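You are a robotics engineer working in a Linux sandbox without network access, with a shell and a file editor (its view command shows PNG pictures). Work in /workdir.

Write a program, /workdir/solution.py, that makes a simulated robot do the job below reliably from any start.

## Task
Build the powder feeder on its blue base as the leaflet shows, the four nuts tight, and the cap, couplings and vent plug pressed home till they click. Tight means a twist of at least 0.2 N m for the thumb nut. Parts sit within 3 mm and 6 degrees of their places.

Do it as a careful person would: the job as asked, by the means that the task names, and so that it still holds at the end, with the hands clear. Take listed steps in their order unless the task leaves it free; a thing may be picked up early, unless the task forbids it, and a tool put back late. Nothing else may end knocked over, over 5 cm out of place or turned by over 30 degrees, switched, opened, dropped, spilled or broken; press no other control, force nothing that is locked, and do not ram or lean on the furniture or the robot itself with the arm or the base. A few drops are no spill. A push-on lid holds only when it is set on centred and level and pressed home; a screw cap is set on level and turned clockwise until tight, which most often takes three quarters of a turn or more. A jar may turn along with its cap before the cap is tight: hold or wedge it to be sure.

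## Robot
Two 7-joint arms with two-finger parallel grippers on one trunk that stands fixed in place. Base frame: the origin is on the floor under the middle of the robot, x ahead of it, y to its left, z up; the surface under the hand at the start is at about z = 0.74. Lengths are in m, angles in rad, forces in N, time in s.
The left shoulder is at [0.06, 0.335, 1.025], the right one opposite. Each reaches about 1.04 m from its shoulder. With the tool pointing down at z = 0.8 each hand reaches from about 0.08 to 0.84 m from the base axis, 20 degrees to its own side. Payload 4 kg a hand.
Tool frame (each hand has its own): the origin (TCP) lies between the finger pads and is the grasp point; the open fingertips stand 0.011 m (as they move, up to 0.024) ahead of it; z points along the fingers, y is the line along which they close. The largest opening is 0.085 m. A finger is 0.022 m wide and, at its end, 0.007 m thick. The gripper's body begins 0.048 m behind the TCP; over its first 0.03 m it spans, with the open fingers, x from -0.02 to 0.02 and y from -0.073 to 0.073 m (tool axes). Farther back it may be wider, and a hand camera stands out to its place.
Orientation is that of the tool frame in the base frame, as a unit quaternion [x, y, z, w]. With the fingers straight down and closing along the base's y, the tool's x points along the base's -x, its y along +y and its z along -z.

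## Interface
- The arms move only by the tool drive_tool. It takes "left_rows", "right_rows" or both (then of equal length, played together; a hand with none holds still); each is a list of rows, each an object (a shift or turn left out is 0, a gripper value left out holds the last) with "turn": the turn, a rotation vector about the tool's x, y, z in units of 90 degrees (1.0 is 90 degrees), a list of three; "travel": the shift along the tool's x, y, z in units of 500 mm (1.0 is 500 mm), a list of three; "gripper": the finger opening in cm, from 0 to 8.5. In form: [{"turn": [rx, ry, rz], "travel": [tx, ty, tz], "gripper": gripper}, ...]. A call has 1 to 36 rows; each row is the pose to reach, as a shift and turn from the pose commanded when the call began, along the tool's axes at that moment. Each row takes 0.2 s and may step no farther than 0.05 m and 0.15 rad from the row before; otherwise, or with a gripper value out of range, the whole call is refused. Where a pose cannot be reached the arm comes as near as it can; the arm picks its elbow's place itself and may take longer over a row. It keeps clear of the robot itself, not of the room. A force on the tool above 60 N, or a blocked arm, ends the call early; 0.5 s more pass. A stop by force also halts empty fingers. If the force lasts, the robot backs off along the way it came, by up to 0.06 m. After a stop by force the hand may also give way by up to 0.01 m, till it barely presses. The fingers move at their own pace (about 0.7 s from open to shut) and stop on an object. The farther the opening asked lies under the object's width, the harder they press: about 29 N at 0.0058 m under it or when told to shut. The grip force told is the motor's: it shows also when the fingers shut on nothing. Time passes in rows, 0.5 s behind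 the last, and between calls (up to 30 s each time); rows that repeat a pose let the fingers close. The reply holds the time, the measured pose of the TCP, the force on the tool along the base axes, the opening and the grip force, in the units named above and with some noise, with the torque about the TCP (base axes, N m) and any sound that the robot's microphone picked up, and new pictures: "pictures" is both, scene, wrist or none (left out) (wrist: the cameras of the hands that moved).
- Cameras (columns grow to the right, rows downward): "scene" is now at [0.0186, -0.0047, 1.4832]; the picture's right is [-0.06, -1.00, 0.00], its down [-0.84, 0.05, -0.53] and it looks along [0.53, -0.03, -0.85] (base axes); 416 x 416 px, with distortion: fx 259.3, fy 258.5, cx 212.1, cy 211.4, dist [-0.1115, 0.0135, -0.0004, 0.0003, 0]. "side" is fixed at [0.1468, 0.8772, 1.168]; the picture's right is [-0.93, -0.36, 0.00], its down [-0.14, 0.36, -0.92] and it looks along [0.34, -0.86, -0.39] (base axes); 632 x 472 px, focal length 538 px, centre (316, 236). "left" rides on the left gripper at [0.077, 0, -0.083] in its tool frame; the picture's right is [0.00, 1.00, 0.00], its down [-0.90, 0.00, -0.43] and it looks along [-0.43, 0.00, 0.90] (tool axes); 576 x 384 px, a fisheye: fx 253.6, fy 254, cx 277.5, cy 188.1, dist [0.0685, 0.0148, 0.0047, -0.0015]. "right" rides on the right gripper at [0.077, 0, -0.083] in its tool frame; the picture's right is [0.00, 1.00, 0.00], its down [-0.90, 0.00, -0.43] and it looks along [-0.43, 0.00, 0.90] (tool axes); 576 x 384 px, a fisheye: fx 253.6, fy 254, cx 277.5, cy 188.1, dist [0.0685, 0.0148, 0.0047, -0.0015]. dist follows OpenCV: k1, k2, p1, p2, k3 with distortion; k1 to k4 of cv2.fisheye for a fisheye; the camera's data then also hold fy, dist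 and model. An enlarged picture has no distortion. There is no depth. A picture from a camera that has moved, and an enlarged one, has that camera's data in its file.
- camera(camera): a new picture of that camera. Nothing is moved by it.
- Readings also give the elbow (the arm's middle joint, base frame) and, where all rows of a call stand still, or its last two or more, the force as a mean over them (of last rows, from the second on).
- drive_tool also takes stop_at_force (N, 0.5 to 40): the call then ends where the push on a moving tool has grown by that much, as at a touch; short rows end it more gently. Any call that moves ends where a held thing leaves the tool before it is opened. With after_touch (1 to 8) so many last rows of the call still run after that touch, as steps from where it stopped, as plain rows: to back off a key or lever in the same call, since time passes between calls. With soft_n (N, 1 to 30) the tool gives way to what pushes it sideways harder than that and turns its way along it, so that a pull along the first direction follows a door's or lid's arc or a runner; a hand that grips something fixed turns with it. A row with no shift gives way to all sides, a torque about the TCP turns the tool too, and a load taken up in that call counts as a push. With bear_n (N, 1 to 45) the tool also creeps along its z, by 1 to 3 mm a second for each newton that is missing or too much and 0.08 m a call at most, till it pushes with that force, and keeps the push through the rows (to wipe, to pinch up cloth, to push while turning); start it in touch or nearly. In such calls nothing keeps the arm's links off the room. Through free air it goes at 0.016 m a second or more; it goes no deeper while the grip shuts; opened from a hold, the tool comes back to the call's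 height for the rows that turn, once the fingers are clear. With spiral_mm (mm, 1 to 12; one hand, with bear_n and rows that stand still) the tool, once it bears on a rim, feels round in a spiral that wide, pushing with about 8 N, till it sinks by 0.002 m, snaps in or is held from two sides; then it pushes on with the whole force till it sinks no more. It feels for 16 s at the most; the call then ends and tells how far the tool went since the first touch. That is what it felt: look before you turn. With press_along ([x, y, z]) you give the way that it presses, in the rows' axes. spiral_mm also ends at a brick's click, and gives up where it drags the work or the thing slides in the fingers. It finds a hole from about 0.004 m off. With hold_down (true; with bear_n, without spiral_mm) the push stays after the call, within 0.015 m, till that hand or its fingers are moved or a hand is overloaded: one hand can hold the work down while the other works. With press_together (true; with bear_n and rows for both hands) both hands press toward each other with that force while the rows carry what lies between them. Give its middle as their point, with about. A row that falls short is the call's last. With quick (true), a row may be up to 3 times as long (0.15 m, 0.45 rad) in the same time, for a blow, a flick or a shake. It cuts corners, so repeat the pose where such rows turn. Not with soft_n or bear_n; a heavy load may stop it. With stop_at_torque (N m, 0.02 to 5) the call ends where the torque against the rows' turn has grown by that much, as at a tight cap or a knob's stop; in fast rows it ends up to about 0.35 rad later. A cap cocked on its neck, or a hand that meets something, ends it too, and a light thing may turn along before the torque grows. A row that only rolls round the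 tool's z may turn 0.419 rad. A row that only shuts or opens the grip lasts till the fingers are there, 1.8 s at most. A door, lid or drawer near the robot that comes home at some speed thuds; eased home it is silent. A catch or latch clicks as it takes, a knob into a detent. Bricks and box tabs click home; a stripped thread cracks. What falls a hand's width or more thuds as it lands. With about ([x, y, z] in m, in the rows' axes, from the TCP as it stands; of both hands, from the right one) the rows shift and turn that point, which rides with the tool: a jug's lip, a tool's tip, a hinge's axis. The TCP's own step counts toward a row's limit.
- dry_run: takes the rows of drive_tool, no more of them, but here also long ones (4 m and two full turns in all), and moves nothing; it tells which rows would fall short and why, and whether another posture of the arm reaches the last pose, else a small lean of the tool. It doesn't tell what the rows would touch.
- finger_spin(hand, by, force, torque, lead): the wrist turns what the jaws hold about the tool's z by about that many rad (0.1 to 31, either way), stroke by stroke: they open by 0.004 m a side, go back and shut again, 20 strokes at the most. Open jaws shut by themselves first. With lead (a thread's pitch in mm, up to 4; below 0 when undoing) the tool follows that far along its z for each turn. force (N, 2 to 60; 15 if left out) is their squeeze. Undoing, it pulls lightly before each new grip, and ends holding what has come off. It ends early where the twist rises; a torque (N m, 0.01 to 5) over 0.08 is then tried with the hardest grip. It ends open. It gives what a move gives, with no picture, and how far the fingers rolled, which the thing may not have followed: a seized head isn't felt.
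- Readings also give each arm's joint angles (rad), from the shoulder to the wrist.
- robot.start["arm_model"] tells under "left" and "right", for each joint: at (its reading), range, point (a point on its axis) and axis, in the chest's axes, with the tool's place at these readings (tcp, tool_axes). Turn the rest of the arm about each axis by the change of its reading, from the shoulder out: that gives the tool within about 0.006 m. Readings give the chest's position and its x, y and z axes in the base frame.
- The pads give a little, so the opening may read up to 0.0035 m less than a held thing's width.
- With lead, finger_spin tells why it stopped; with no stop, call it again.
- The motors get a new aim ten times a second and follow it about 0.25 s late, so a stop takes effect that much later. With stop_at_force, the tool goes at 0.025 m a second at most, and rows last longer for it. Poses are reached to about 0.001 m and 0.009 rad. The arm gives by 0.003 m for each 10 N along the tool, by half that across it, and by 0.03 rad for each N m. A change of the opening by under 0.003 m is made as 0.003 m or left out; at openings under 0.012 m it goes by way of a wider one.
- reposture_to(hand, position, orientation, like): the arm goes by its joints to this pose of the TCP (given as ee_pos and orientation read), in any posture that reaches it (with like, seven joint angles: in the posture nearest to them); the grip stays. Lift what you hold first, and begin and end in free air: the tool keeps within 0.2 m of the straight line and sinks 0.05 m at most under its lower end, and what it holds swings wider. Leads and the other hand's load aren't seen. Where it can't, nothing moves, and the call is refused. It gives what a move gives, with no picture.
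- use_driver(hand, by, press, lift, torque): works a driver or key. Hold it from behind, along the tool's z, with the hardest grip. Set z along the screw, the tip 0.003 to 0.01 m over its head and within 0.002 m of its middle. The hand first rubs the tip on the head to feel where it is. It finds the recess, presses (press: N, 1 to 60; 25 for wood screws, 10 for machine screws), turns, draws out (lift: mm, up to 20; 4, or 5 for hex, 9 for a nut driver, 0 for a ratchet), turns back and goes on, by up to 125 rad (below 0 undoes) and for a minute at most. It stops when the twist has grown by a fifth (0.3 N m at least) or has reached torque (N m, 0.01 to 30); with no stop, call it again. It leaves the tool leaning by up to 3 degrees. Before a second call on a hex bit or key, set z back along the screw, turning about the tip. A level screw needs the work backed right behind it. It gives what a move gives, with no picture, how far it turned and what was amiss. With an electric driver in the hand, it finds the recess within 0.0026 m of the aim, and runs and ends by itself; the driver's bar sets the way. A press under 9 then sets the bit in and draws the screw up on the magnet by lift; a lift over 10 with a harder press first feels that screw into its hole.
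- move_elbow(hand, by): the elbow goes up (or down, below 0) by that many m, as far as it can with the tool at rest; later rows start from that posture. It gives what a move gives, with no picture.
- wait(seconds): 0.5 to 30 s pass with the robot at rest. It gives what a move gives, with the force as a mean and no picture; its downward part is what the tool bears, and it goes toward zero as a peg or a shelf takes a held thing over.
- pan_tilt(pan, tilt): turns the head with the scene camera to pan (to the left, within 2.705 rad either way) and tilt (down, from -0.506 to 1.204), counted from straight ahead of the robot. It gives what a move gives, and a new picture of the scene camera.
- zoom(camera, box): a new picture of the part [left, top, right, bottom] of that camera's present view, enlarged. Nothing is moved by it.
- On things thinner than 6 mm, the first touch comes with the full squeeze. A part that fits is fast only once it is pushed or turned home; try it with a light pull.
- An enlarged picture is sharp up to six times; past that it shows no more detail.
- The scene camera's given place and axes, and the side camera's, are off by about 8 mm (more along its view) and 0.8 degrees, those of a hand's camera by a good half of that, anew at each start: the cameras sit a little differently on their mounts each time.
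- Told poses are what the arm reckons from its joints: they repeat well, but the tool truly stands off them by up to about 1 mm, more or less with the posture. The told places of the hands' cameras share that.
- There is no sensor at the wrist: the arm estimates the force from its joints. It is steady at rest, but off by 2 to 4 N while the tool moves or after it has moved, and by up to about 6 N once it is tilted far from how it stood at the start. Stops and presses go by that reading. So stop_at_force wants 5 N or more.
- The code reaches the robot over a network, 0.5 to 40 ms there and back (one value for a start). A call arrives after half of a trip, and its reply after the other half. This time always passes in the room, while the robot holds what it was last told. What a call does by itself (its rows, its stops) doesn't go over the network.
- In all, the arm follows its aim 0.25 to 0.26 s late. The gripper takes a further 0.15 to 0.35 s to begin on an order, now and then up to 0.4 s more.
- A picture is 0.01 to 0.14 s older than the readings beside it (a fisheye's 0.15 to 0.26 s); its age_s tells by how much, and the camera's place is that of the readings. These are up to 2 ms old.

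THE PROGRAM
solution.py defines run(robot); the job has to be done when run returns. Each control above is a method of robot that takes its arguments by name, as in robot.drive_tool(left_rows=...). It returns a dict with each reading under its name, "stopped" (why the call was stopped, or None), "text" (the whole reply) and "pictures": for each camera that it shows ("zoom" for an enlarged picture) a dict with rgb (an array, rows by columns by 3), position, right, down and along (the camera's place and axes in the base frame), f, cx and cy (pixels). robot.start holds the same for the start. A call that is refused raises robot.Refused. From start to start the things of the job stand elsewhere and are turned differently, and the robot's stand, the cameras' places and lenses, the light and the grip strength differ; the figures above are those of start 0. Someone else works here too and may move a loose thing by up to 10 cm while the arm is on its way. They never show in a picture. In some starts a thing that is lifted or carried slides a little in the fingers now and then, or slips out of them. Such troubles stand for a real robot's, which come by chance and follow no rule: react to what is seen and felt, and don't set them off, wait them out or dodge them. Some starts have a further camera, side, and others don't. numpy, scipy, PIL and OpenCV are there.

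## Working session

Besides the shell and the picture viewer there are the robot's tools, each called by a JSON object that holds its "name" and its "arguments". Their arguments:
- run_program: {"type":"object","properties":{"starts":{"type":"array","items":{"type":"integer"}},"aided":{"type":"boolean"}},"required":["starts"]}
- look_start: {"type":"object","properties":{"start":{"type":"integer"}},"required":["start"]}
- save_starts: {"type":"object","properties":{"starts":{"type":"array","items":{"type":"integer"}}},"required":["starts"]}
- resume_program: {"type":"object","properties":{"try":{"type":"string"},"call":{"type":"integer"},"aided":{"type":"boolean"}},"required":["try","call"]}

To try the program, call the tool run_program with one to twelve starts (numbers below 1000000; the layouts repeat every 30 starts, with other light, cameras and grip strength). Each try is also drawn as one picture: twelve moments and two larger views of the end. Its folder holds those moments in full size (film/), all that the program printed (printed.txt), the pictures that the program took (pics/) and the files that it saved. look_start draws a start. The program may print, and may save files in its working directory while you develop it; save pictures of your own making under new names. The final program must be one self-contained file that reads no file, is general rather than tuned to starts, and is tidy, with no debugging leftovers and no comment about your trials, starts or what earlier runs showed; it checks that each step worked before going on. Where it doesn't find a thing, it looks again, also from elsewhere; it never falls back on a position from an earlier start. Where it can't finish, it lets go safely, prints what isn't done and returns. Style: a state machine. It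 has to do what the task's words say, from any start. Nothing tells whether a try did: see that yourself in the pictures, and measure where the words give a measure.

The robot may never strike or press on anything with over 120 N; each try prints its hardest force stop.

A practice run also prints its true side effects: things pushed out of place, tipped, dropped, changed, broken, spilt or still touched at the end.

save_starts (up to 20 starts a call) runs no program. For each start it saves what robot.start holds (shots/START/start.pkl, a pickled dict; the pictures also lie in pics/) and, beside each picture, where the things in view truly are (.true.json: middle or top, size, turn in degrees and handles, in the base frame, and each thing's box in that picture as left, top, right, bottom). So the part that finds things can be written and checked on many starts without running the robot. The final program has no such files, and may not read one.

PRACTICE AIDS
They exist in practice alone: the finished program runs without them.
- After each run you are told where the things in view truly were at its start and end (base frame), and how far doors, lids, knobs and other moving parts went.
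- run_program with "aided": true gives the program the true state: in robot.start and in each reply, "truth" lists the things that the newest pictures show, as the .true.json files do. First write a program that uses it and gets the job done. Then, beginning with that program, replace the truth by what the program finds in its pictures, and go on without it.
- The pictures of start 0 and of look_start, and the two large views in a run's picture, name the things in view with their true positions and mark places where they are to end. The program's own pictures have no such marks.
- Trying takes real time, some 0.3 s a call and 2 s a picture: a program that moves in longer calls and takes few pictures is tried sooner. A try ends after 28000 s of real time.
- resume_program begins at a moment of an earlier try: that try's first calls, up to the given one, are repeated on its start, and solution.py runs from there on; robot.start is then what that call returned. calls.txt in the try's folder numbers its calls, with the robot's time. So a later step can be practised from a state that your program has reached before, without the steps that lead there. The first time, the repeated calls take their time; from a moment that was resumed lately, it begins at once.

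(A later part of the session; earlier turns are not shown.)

```bash
cd /workdir; ps aux --sort=-%cpu | head -5; ls; ls src dev runs | head -150; wc -l src/*
```

```text
USER       PID %CPU %MEM    VSZ   RSS TTY      STAT START   TIME COMMAND
root      4376  0.6  0.0      0     0 ?        I    01:14   3:07 [kdamond.0]
root         1  0.5  0.3  67232 14204 ?        S<Ll Dec24   3:34 /process_api --firecracker-init --addr 0.0.0.0:2024 --max-ws-buffer-size 32768 --block-local-connections --log-vsock-port 5002 --control-vsock-port 5001 --listen-vsock-port 2024 --tcp-readiness-only --auth-required
root      8463  0.0  0.0      0     0 ?        I    08:20   0:01 [kworker/0:2-mm_percpu_wq]
dev
pics
runs
shots
solution.py
src
start0
dev:
build.py
devlib.py
drops.py
droptab.py
ed.py
exp1.py
exp1_run.py
exp2_run.py
exp3_run.py
exp4_run.py
hooks.py
lg.sh
lib0.py
mont.py
mount0.pkl
nuts.py
ortho.py
probe.py
slips.sh
spy.py
stats.py
subsets.py
t_detect.py
t_plan.py
worlds

runs:
003_start0
004_start0
005_start0
006_start0
007_start0
008_start0
009_start0
010_start0
011_start0
012_start0
013_start0
014_start0
015_start1
015_start12
015_start2
015_start21
015_start25
015_start3
015_start4
015_start5
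015_start6
015_start7
015_start8
015_start9
016_start10
016_start11
016_start13
016_start14
016_start15
016_start16
016_start17
016_start18
016_start19
016_start20
016_start22
016_start23
017_start1
017_start11
017_start12
017_start14
017_start17
017_start2
017_start21
017_start3
017_start4
017_start5
017_start6
017_start7
018_start2
018_start25
018_start3
018_start6
019_start31
019_start32
019_start33
019_start34
019_start35
019_start36
019_start37
019_start38
019_start41
019_start42
019_start44
019_start51
020_start41
021_start24
021_start26
021_start27
021_start28
021_start29
021_start30
021_start39
021_start40
021_start43
021_start50
021_start52
021_start81
022_start27
023_start60
023_start61
023_start62
023_start63
023_start64
023_start65
023_start66
023_start67
023_start68
023_start69
023_start70
023_start71

src:
10_geometry.py
20_models.py
25_parts.py
30_vision.py
35_search.py
40_arm.py
50_planner.py
60_job.py
   298 src/10_geometry.py
   131 src/20_models.py
    91 src/25_parts.py
   305 src/30_vision.py
   413 src/35_search.py
   253 src/40_arm.py
   358 src/50_planner.py
   626 src/60_job.py
  2475 total
```

```bash
cd /workdir; cat src/10_geometry.py src/20_models.py src/25_parts.py
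```

```text
"""Assembles the powder feeder on its blue base.

Lengths are in mm and poses are 4x4 matrices in the robot's base frame. Parts are
found and measured by fitting their edge models to pictures of the hand cameras.
"""
import enum
import functools
import itertools
import math
from dataclasses import dataclass, field, replace

import cv2
import numpy as np
from scipy import ndimage
from scipy.spatial import KDTree
from scipy.spatial.transform import Rotation

# ---------------------------------------------------------------------------
# Geometry
# ---------------------------------------------------------------------------

X, Y, Z = np.eye(3)
DEG = math.pi / 180


def unit(v):
    v = np.asarray(v, float)
    return v / (np.linalg.norm(v, axis=-1, keepdims=True) + 1e-12)


def dot(a, b):
    return np.sum(a * b, axis=-1)


def frame(position=(0, 0, 0), axes=None):
    pose = np.eye(4)
    pose[:3, 3] = position
    if axes is not None:
        pose[:3, :3] = axes
    return pose


def shift(x=0.0, y=0.0, z=0.0):
    return frame((x, y, z))


def turn(vector):
    return frame(axes=cv2.Rodrigues(np.asarray(vector, float))[0])


def turn_z(angle):
    return turn(Z * angle)


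def turn_y(angle):
    return turn(Y * angle)


def rotvec(pose):
    return Rotation.from_matrix(pose[:3, :3]).as_rotvec()


def inverse(pose):
    back = pose[:3, :3].T
    return frame(-back @ pose[:3, 3], back)


def apply(pose, points):
    return np.asarray(points, float) @ pose[:3, :3].T + pose[:3, 3]


def place(pose):
    return pose[:3, 3].copy()


def heading(pose):
    return math.atan2(pose[1, 0], pose[0, 0])


def bearing(angle):
    return np.array([math.cos(angle), math.sin(angle), 0.0])


def wrap(angle, period=2 * math.pi):
    return (angle + period / 2) % period - period / 2


def angle_between(a, b):
    return math.acos(float(np.clip(unit(a) @ unit(b), -1, 1)))


def swing(a, b):
    """The shortest turn that takes direction a to direction b."""
    return turn(unit(np.cross(a, b)) * angle_between(a, b))


def level(position, yaw=0.0):
    return frame(position) @ turn_z(yaw)


def raised(pose, height):
    return shift(z=height) @ pose


def apart(a, b):
    """How far two poses differ; a turn counts as 100 mm to the radian."""
    change = inverse(a) @ b
    return np.linalg.norm(place(change)) + 100 * np.linalg.norm(rotvec(change))


# ---------------------------------------------------------------------------
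# Solids and their edges
# ---------------------------------------------------------------------------


def circle(centre, radius, step, fewest=24):
    count = int(np.clip(2 * math.pi * radius / step, fewest, 200))
    a = (np.arange(count) + 0.5) * 2 * math.pi / count
    cos, sin, zero = np.cos(a), np.sin(a), np.zeros(count)
    return centre + radius * np.stack([cos, sin, zero], 1), np.stack([-sin, cos, zero], 1)


def segment(a, b, step):
    length = np.linalg.norm(b - a)
    count = int(np.clip(length / step, 1, 60))
    t = (np.arange(count)[:, None] + 0.75) / (count + 0.5)
    return a + t * (b - a), np.tile((b - a) / length, (count, 1))


class Lathe:
    """A solid of revolution. Its (radius, height) profile runs upward on the outside."""

    def __init__(self, profile, paint, at=(0, 0, 0), axes=None, clear=False):
        self.profile = np.array(profile, float)
        self.paint, self.clear = paint, clear
        self.pose = frame(at, axes)
        self.back = inverse(self.pose)
        self.faces = [(a, b) for a, b in zip(self.profile, np.roll(self.profile, -1, 0))
                      if a[0] > 0 or b[0] > 0]

    def edges(self, eye, step):
        eye = apply(self.back, eye)
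        found = [circle(Z * z, r, step) for r, z in self.profile if r > 0]
        for (r0, z0), (r1, z1) in self.faces:
            if z1 - z0 < 2:
                continue
            cos = (r0 + (r1 - r0) / (z1 - z0) * (eye[2] - z0)) / (math.hypot(*eye[:2]) + 1e-9)
            if abs(cos) < 0.97:
                for side in (-1, 1):
                    out = bearing(math.atan2(eye[1], eye[0]) + side * math.acos(cos))
                    found.append(segment((r0 + 0.02) * out + z0 * Z, (r1 + 0.02) * out + z1 * Z, step))
        return [(apply(self.pose, p), t @ self.pose[:3, :3].T) for p, t in found]

    def surface(self, step):
        rings = [circle(Z * z, r, step, fewest=3)[0] for a, b in self.faces
                 for r, z in np.linspace(a, b, math.ceil(np.linalg.norm(b - a) / step), endpoint=False)]
        return apply(self.pose, np.vstack(rings))

    def hit(self, eye, rays):
        """How many ray lengths from the eye each ray first meets the solid."""
        eye, rays = apply(self.back, eye), rays @ self.back[:3, :3].T
        first = np.full(len(rays), np.inf)
        flat = rays[:, 0] ** 2 + rays[:, 1] ** 2
        mixed = rays[:, :2] @ eye[:2]
        off = eye[:2] @ eye[:2]
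        with np.errstate(all="ignore"):
            for (r0, z0), (r1, z1) in self.faces:
                if z0 == z1:
                    t = (z0 - eye[2]) / rays[:, 2]
                    square = off + 2 * t * mixed + t * t * flat
                    inside = (square >= min(r0, r1) ** 2) & (square <= max(r0, r1) ** 2)
                    first = np.where(inside & (t > 0) & (t < first), t, first)
                    continue
                slope = (r1 - r0) / (z1 - z0)
                r, growth = r0 + slope * (eye[2] - z0), slope * rays[:, 2]
                a, b = flat - growth ** 2, mixed - r * growth
                root = np.sqrt(b * b - a * (off - r * r))
                for t in ((-b - root) / a, (-b + root) / a):
                    z = eye[2] + t * rays[:, 2]
                    inside = (z >= min(z0, z1)) & (z <= max(z0, z1))
                    first = np.where(inside & (t > 0) & (t < first), t, first)
        return first

    def distance(self, points):
        """Distance of points from the solid, below 0 inside it."""
        p = apply(self.back, points)
        q = np.stack([np.hypot(p[:, 0], p[:, 1]), p[:, 2]], 1)
        nearest = np.full(len(q), np.inf)
        inside = np.zeros(len(q), bool)
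        for a, b in self.faces:
            t = np.clip((q - a) @ (b - a) / ((b - a) @ (b - a)), 0, 1)
            nearest = np.minimum(nearest, np.linalg.norm(q - a - t[:, None] * (b - a), axis=1))
            if a[1] != b[1]:
                r = a[0] + (q[:, 1] - a[1]) * (b[0] - a[0]) / (b[1] - a[1])
                inside ^= ((a[1] > q[:, 1]) != (b[1] > q[:, 1])) & (q[:, 0] < r)
        return np.where(inside, -nearest, nearest)


class Block:
    """A box with x, y and z ranges; its edges are rounded by the given radius."""

    clear = False

    def __init__(self, x, y, z, paint, rounding=0.0):
        self.low, self.high = np.array([x, y, z], float).T
        self.paint, self.rounding = paint, rounding

    def edges(self, eye, step):
        found = []
        for along in range(3):
            i, j = (along + 1) % 3, (along + 2) % 3
            for si, sj in itertools.product((-1, 1), repeat=2):
                a = self.low + self.rounding
                a[i] = (self.high if si > 0 else self.low)[i] - si * self.rounding
                a[j] = (self.high if sj > 0 else self.low)[j] - sj * self.rounding
                toward = np.array([si * (eye - a)[i], sj * (eye - a)[j]])
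                if toward.max() <= 0:
                    continue
                normal = unit([1, 1] if toward.min() > 0 else np.abs(toward[::-1]))
                a[i] += si * normal[0] * self.rounding
                a[j] += sj * normal[1] * self.rounding
                b = a.copy()
                b[along] = self.high[along] - self.rounding
                found.append(segment(a, b, step))
        return found

    def surface(self, step):
        ticks = [np.linspace(a, b, math.ceil((b - a) / step) + 1) for a, b in zip(self.low, self.high)]
        points = np.stack(np.meshgrid(*ticks), -1).reshape(-1, 3)
        return points[self.distance(points) > -0.01]

    def hit(self, eye, rays):
        with np.errstate(all="ignore"):
            a = (self.low + self.rounding - eye) / rays
            b = (self.high - self.rounding - eye) / rays
        enter, leave = np.minimum(a, b).max(1), np.maximum(a, b).min(1)
        return np.where((enter < leave) & (enter > 0), enter, np.inf)

    def distance(self, points):
        out = np.maximum(self.low - points, points - self.high)
        return np.linalg.norm(np.maximum(out, 0), axis=1) + np.minimum(out.max(1), 0)


class Model:
    """A rigid thing: solids, and the circles (x, y, z, r) and rectangles on their tops."""

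    def __init__(self, solids, circles=(), slots=()):
        self.solids, self.circles, self.slots = solids, circles, slots
        self.corners = np.vstack([p for s in solids for side in (-1, 1)
                                  for p, _ in s.edges(side * np.full(3, 1e4), 2.0)])
        self.low, self.high = self.corners.min(0), self.corners.max(0)
        self.middle = (self.low + self.high) / 2
        self.radius = np.linalg.norm(self.corners - self.middle, axis=1).max()

    def skin(self):
        """Points all over the surface, and the paint at each."""
        step = np.clip(self.radius / 10, 2.5, 6)
        patches = [solid.surface(step) for solid in self.solids]
        paints = np.repeat([solid.paint for solid in self.solids], [len(patch) for patch in patches])
        return np.vstack(patches), paints

    def edges(self, eye, step):
        """Points on the edges, their directions and the number of the edge of each."""
        found = [edge for solid in self.solids for edge in solid.edges(eye, step)]
        found += [circle(np.array(c[:3], float), c[3], step) for c in self.circles]
        for x, y, z, width, length in self.slots:
            corners = np.array([x, y, z]) + np.array(
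                [[-1, -1, 0], [1, -1, 0], [1, 1, 0], [-1, 1, 0]]) * [width / 2, length / 2, 0]
            found += [segment(a, b, step) for a, b in zip(corners, np.roll(corners, -1, 0))]
        numbers = np.concatenate([np.full(len(p), k) for k, (p, _) in enumerate(found)])
        return np.vstack([p for p, _ in found]), np.vstack([t for _, t in found]), numbers

    def hit(self, eye, rays):
        first = np.full(len(rays), np.inf)
        for solid in self.solids:
            if not solid.clear:
                first = np.minimum(first, solid.hit(eye, rays))
        return first

    def distance(self, points):
        return np.min([solid.distance(points) for solid in self.solids], axis=0)


def hidden(eye, points, things):
    """Which points the things, (model, pose) pairs, hide from the eye."""
    rays = points - eye
    length = np.linalg.norm(rays, axis=1)
    covered = np.zeros(len(points), bool)
    for model, pose in things:
        to_middle = apply(pose, model.middle) - eye
        along = rays @ to_middle / length
        near = ~covered & (to_middle @ to_middle - along ** 2 < model.radius ** 2)
        if near.any():
            back = inverse(pose)
            first = model.hit(apply(back, eye), rays[near] @ back[:3, :3].T)
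            covered[near] = (1 - first) * length[near] > 0.25
    return covered


# ---------------------------------------------------------------------------
# The feeder, its parts and the hand
# ---------------------------------------------------------------------------

TABLE_Z = 740.0
CORNERS = [(-54, -54), (54, 54), (54, -54), (-54, 54)]
STUD_TOP = 107.0


def lathe(paint, *profile, **options):
    return Model([Lathe(profile, paint, **options)])


CONNECTOR = lathe("black", (0, 70), (12.8, 70), (12.8, 106.3), (0, 106.3),
                  at=(0, 0, 15.7), axes=turn_y(90 * DEG)[:3, :3])
BASE = Model([
    Block((-72, 72), (-72, 72), (0, 30), "blue", rounding=3.0),
    Lathe([(0, 30), (52, 30), (52, 33), (50, 35), (0, 35)], "metal"),
    Lathe([(0, 35), (7, 35), (7, 43), (0, 43)], "metal"),
    Block((-4.8, 4.8), (-4.8, 4.8), (43, 61.6), "metal"),
    Lathe([(0, 63), (3, 63), (3, 71.5), (2, 73), (0, 73)], "metal"),
    *CONNECTOR.solids,
    *[Lathe([(0, 30), (3.95, 30), (3.95, 106), (3, STUD_TOP), (0, STUD_TOP)], "metal", at=(x, y, 0))
      for x, y in CORNERS]])

RACK_TOP = 23.5
RACK = Model([Block((-55, 55), (-115, 115), (0, RACK_TOP), "slate")],
             circles=[(-32, -68, RACK_TOP, 4.3), (-32, -14, RACK_TOP, 4.3), (-32, 40, RACK_TOP, 4.3),
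                      (22, 78, RACK_TOP, 12.4), (22, 14, RACK_TOP, 5.6)],
             slots=[(22, -38, RACK_TOP, 22, 16), (22, -92, RACK_TOP, 22, 16)])

LEAFLET_WIDTH, LEAFLET_LEAN = 415.0, 35 * DEG
LEAFLET = Model([Block((0, 120), (-LEAFLET_WIDTH / 2, LEAFLET_WIDTH / 2), (0, 297), "white")])

GLIDE_RING = lathe("white", (7.5, 0), (22, 0), (22, 9.3), (21.3, 10), (8.2, 10), (7.5, 9.3))
DISC = Model([Lathe([(0, 0), (46, 0), (46, 6), (13.5, 6), (13.5, 18.3), (12.8, 19), (0, 19)], "metal")],
             circles=[(0, 0, 6, 33), (0, 0, 6, 39)], slots=[(0, 0, 19, 10.5, 10.5)])
CAP = lathe("red", (3, 0), (9, 0), (9, 12.9), (7.5, 14.4), (0, 14.4), (0, 10), (3, 10))
CHAMBER_RING = lathe("clear", (52.6, 0), (57.5, 0), (57.5, 52), (52.6, 52), clear=True)
COVER = Model([Block((-68, 68), (-68, 68), (0, 10), "metal"),
               Lathe([(12.4, 9.9), (20, 9.9), (20, 31.5), (19.5, 32), (13.9, 32), (12.4, 30.5)], "metal",
                     at=(0, 30, 0))],
              circles=[(x, y, 10, 4.6) for x, y in CORNERS]
              + [(x, -44, 10, r) for x in (-17, 17) for r in (4.3, 5.45, 10.8)],
              slots=[(x, -4, 10, 15.9, 21.9) for x in (-36, 36)])
NUT = lathe("brass", (4.3, 0), (8, 0), (8, 3), (13.8, 3), (13.8, 15), (4.3, 15))
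FUNNEL = lathe("metal", (5.6, 0), (11, 0), (12, 1), (12, 19), (19, 19), (19, 23), (29, 42), (29, 56),
               (26.4, 56), (25.4, 55), (25.4, 46), (20.9, 46), (5.6, 17.5))
STIRRER = lathe("brass", (0, 0), (4.2, 0), (5.2, 1), (5.2, 16), (13, 28), (6, 36), (6, 72), (5, 73), (0, 73))
SIGHT_TUBE = lathe("clear", (21, 0), (25, 0), (25, 56), (21, 56), clear=True)
SIEVE = lathe("orange", (0, 0), (19.5, 0), (20.5, 1), (20.5, 10), (26, 10), (26, 19.5), (25.5, 20),
              (18, 20), (17, 19), (17, 2), (0, 2))
LID = lathe("blue", (4.3, 0), (15.5, 0), (16.5, 1), (16.5, 8), (27.8, 8), (27.8, 19.2), (27, 20),
            (5.3, 20), (4.3, 19))
VENT_PLUG = lathe("black", (0, 0), (2.7, 0), (3.9, 1.8), (3.9, 9), (9, 9), (9, 20), (6, 23), (0, 23))


def shoe(paint):
    return Model([Block((-7.5, 7.5), (-10.5, 10.5), (0, 43), paint, rounding=0.8),
                  Block((-11, 11), (-14, 14), (41, 55), paint, rounding=1.2)])


def coupling(paint):
    return Model([Lathe([(0, 0), (2.8, 0), (3.9, 1.5), (3.9, 9), (0, 9)], "brass"),
                  Lathe([(0, 9), (8, 9), (8, 23.1), (7, 24.1), (6, 24.1), (6, 27.1), (7.45, 27.1),
                         (7.45, 30.1), (0, 30.1)], paint)])


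PAD_LENGTH, PAD_WIDTH, PAD_THICKNESS, PAD_CORNER = 37.0, 22.0, 6.65, 4.5
WIDEST = 85.0
WRIST_BEHIND = 309.5


def fingertip(opening):
    """How far the fingertips stand ahead of the tool's origin."""
    return math.sqrt(57.15 ** 2 - (opening / 2 - 5.8) ** 2) - 32.8


@functools.lru_cache(maxsize=64)
def hand_model(opening):
    """The hand and wrist in the tool's frame; the first seven solids are the gripper."""
    tip, half = fingertip(opening), opening / 2

    def pair(width, inner, outer, back, front):
        return [Block((-width / 2, width / 2), sorted((side * (half + inner), side * (half + outer))),
                      (tip - back, tip - front), "black") for side in (-1, 1)]

    return Model([*pair(PAD_WIDTH, 0, PAD_THICKNESS, PAD_LENGTH, 0),
                  *pair(16, PAD_THICKNESS, 13.5, 40, 6),
                  *pair(36, 0.5, 31, 60, 38),
                  Block((-20, 20), (-73, 73), (-95, min(tip - 54, -44)), "black"),
                  Block((63, 99), (-16, 16), (-114, -79), "black"),
                  Block((36, 70), (-8, 8), (-124, -100), "black"),
                  Block((-56, -30), (-20, 20), (-118, -78), "black"),
                  Block((30, 76), (-48, 48), (-162, -136), "white"),
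                  Lathe([(0, -WRIST_BEHIND - 45), (50, -WRIST_BEHIND - 45), (50, -230), (39, -190),
                         (39, -92), (0, -92)], "white")])


@functools.lru_cache(maxsize=64)
def swept_hand(narrow, wide):
    """The room that the hand takes while its fingers move between two openings."""
    between_fingers = Block((-PAD_WIDTH / 2, PAD_WIDTH / 2), (-wide / 2, wide / 2), (-44, fingertip(narrow)), "black")
    return Model([*hand_model(wide).solids, between_fingers])


def gripper(opening):
    return Model(hand_model(round(opening, 1)).solids[:7])


class PadEdges:
    """The edges of the two pads that the hand's camera sees best."""

    clear = True

    def __init__(self, opening):
        tip, x = fingertip(opening), PAD_WIDTH / 2
        back, front = tip - PAD_LENGTH, tip - PAD_CORNER - 0.5
        self.lines = []
        for side in (-1, 1):
            inner, outer = side * opening / 2, side * (opening / 2 + PAD_THICKNESS)
            self.lines += [((x, inner, back), (x, inner, front)), ((x, outer, back), (x, outer, front)),
                           ((x, inner, back), (x, outer, back)),
                           ((x - 1.1, inner, tip - 1.4), (x - 1.1, outer, tip - 1.4)),
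                           ((-x, inner, back + 12), (-x, inner, front)),
                           ((5 - x, inner, tip), (x - 5, inner, tip))]

    def edges(self, eye, step):
        return [segment(np.array(a), np.array(b), step) for a, b in self.lines]


# ---------------------------------------------------------------------------
# How the parts rest and how they are held
# ---------------------------------------------------------------------------


@dataclass(frozen=True)
class Grip:
    """A line along which the fingers may close on a part.

    It runs through the point (0, offset, height) along the part's y axis, turned by spin.
    The fingertips stay above floor. A rough grip is only good for shifting the part on the table.
    """

    width: float
    height: float
    floor: float
    offset: float = 0.0
    spin: float = 0.0
    rough: bool = False


def all_round(width, height, floor, offset=0.0):
    return tuple(Grip(width, height, floor, offset, spin * DEG) for spin in range(0, 360, 15))


@dataclass(frozen=True, eq=False)
class Kind:
    """A kind of thing. It fits its place in so many turns about its axis; 0 stands for any.

    leans are the angles from upright at which it can also rest; sockets are its places in the rack.
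    """

    name: str
    model: Model
    paint: str
    turns: int = 0
    grips: tuple = ()
    leans: tuple = ()
    sockets: tuple = ()

    @property
    def tippy(self):
        """Whether it needs a socket to stand safely."""
        return bool(self.sockets)

    @property
    def flat(self):
        """Whether it is low and small enough to hide under another part."""
        return self.model.high[2] < 21 and self.model.radius < 35

    def rests(self):
        """Its poses on a level surface through the origin, the upright one first."""
        found = []
        for lean in (0, *self.leans):
            for spin in [grip.spin for grip in self.grips] if lean % 180 and self.turns else (0,):
                pose = turn_y(lean * DEG) @ turn_z(-spin)
                found.append(frame(-apply(pose, self.model.middle) * [1, 1, 0]
                                   - Z * apply(pose, self.model.corners)[:, 2].min()) @ pose)
        return found


def rack_socket(x, y, depth):
    return shift(x, y, RACK_TOP - depth)


STEM_SOCKETS = tuple(rack_socket(-32, y, 9) for y in (-68, -14, 40))
COVER_GRIPS = tuple(Grip(40, 22, 12, 30, spin * DEG, rough=spin != 0) for spin in range(-45, 46, 15))
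SHOE_GRIPS = (Grip(28, 48.5, 43), Grip(22, 48.5, 43, spin=90 * DEG))

KINDS = {kind.name: kind for kind in [
    Kind("rack", RACK, "slate", 1),
    Kind("base", BASE, "blue", 1),
    Kind("cover", COVER, "metal", 1, COVER_GRIPS),
    Kind("disc", DISC, "metal", 4, all_round(27, 13, 7.5)),
    Kind("chamber ring", CHAMBER_RING, "clear", 0, all_round(5.4, 40, 28, offset=55.1)),
    Kind("lid", LID, "blue", 0, all_round(56, 14.5, 9.5), (90, 180)),
    Kind("sieve", SIEVE, "orange", 0, all_round(52, 15.5, 11.5), (90, 180)),
    Kind("funnel", FUNNEL, "metal", 0, all_round(58, 49, 40), (67, 180), (rack_socket(22, 78, 19),)),
    Kind("glide ring", GLIDE_RING, "white", 0, all_round(44, 5.5, 1.5), (90,)),
    Kind("sight tube", SIGHT_TUBE, "clear", 0, all_round(50, 43, 30), (90,)),
    Kind("white shoe", shoe("white"), "white", 2, SHOE_GRIPS, (85, 180)),
    Kind("black shoe", shoe("black"), "black", 2, SHOE_GRIPS, (85, 180)),
    Kind("stirrer", STIRRER, "brass", 0, all_round(12, 66, 58), (74, 99), (rack_socket(22, 14, 16),)),
    Kind("green coupling", coupling("green"), "green", 0, all_round(16, 19, 11.5), (90, 180), STEM_SOCKETS),
    Kind("yellow coupling", coupling("yellow"), "yellow", 0, all_round(16, 19, 11.5), (90, 180), STEM_SOCKETS),
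    Kind("nut", NUT, "brass", 0, all_round(27.6, 8.5, 3), (90, 180)),
    Kind("cap", CAP, "red", 0, all_round(18, 7.5, 2), (90, 180)),
    Kind("vent plug", VENT_PLUG, "black", 0, all_round(18, 15.5, 11), (90, 180), STEM_SOCKETS)]}
```

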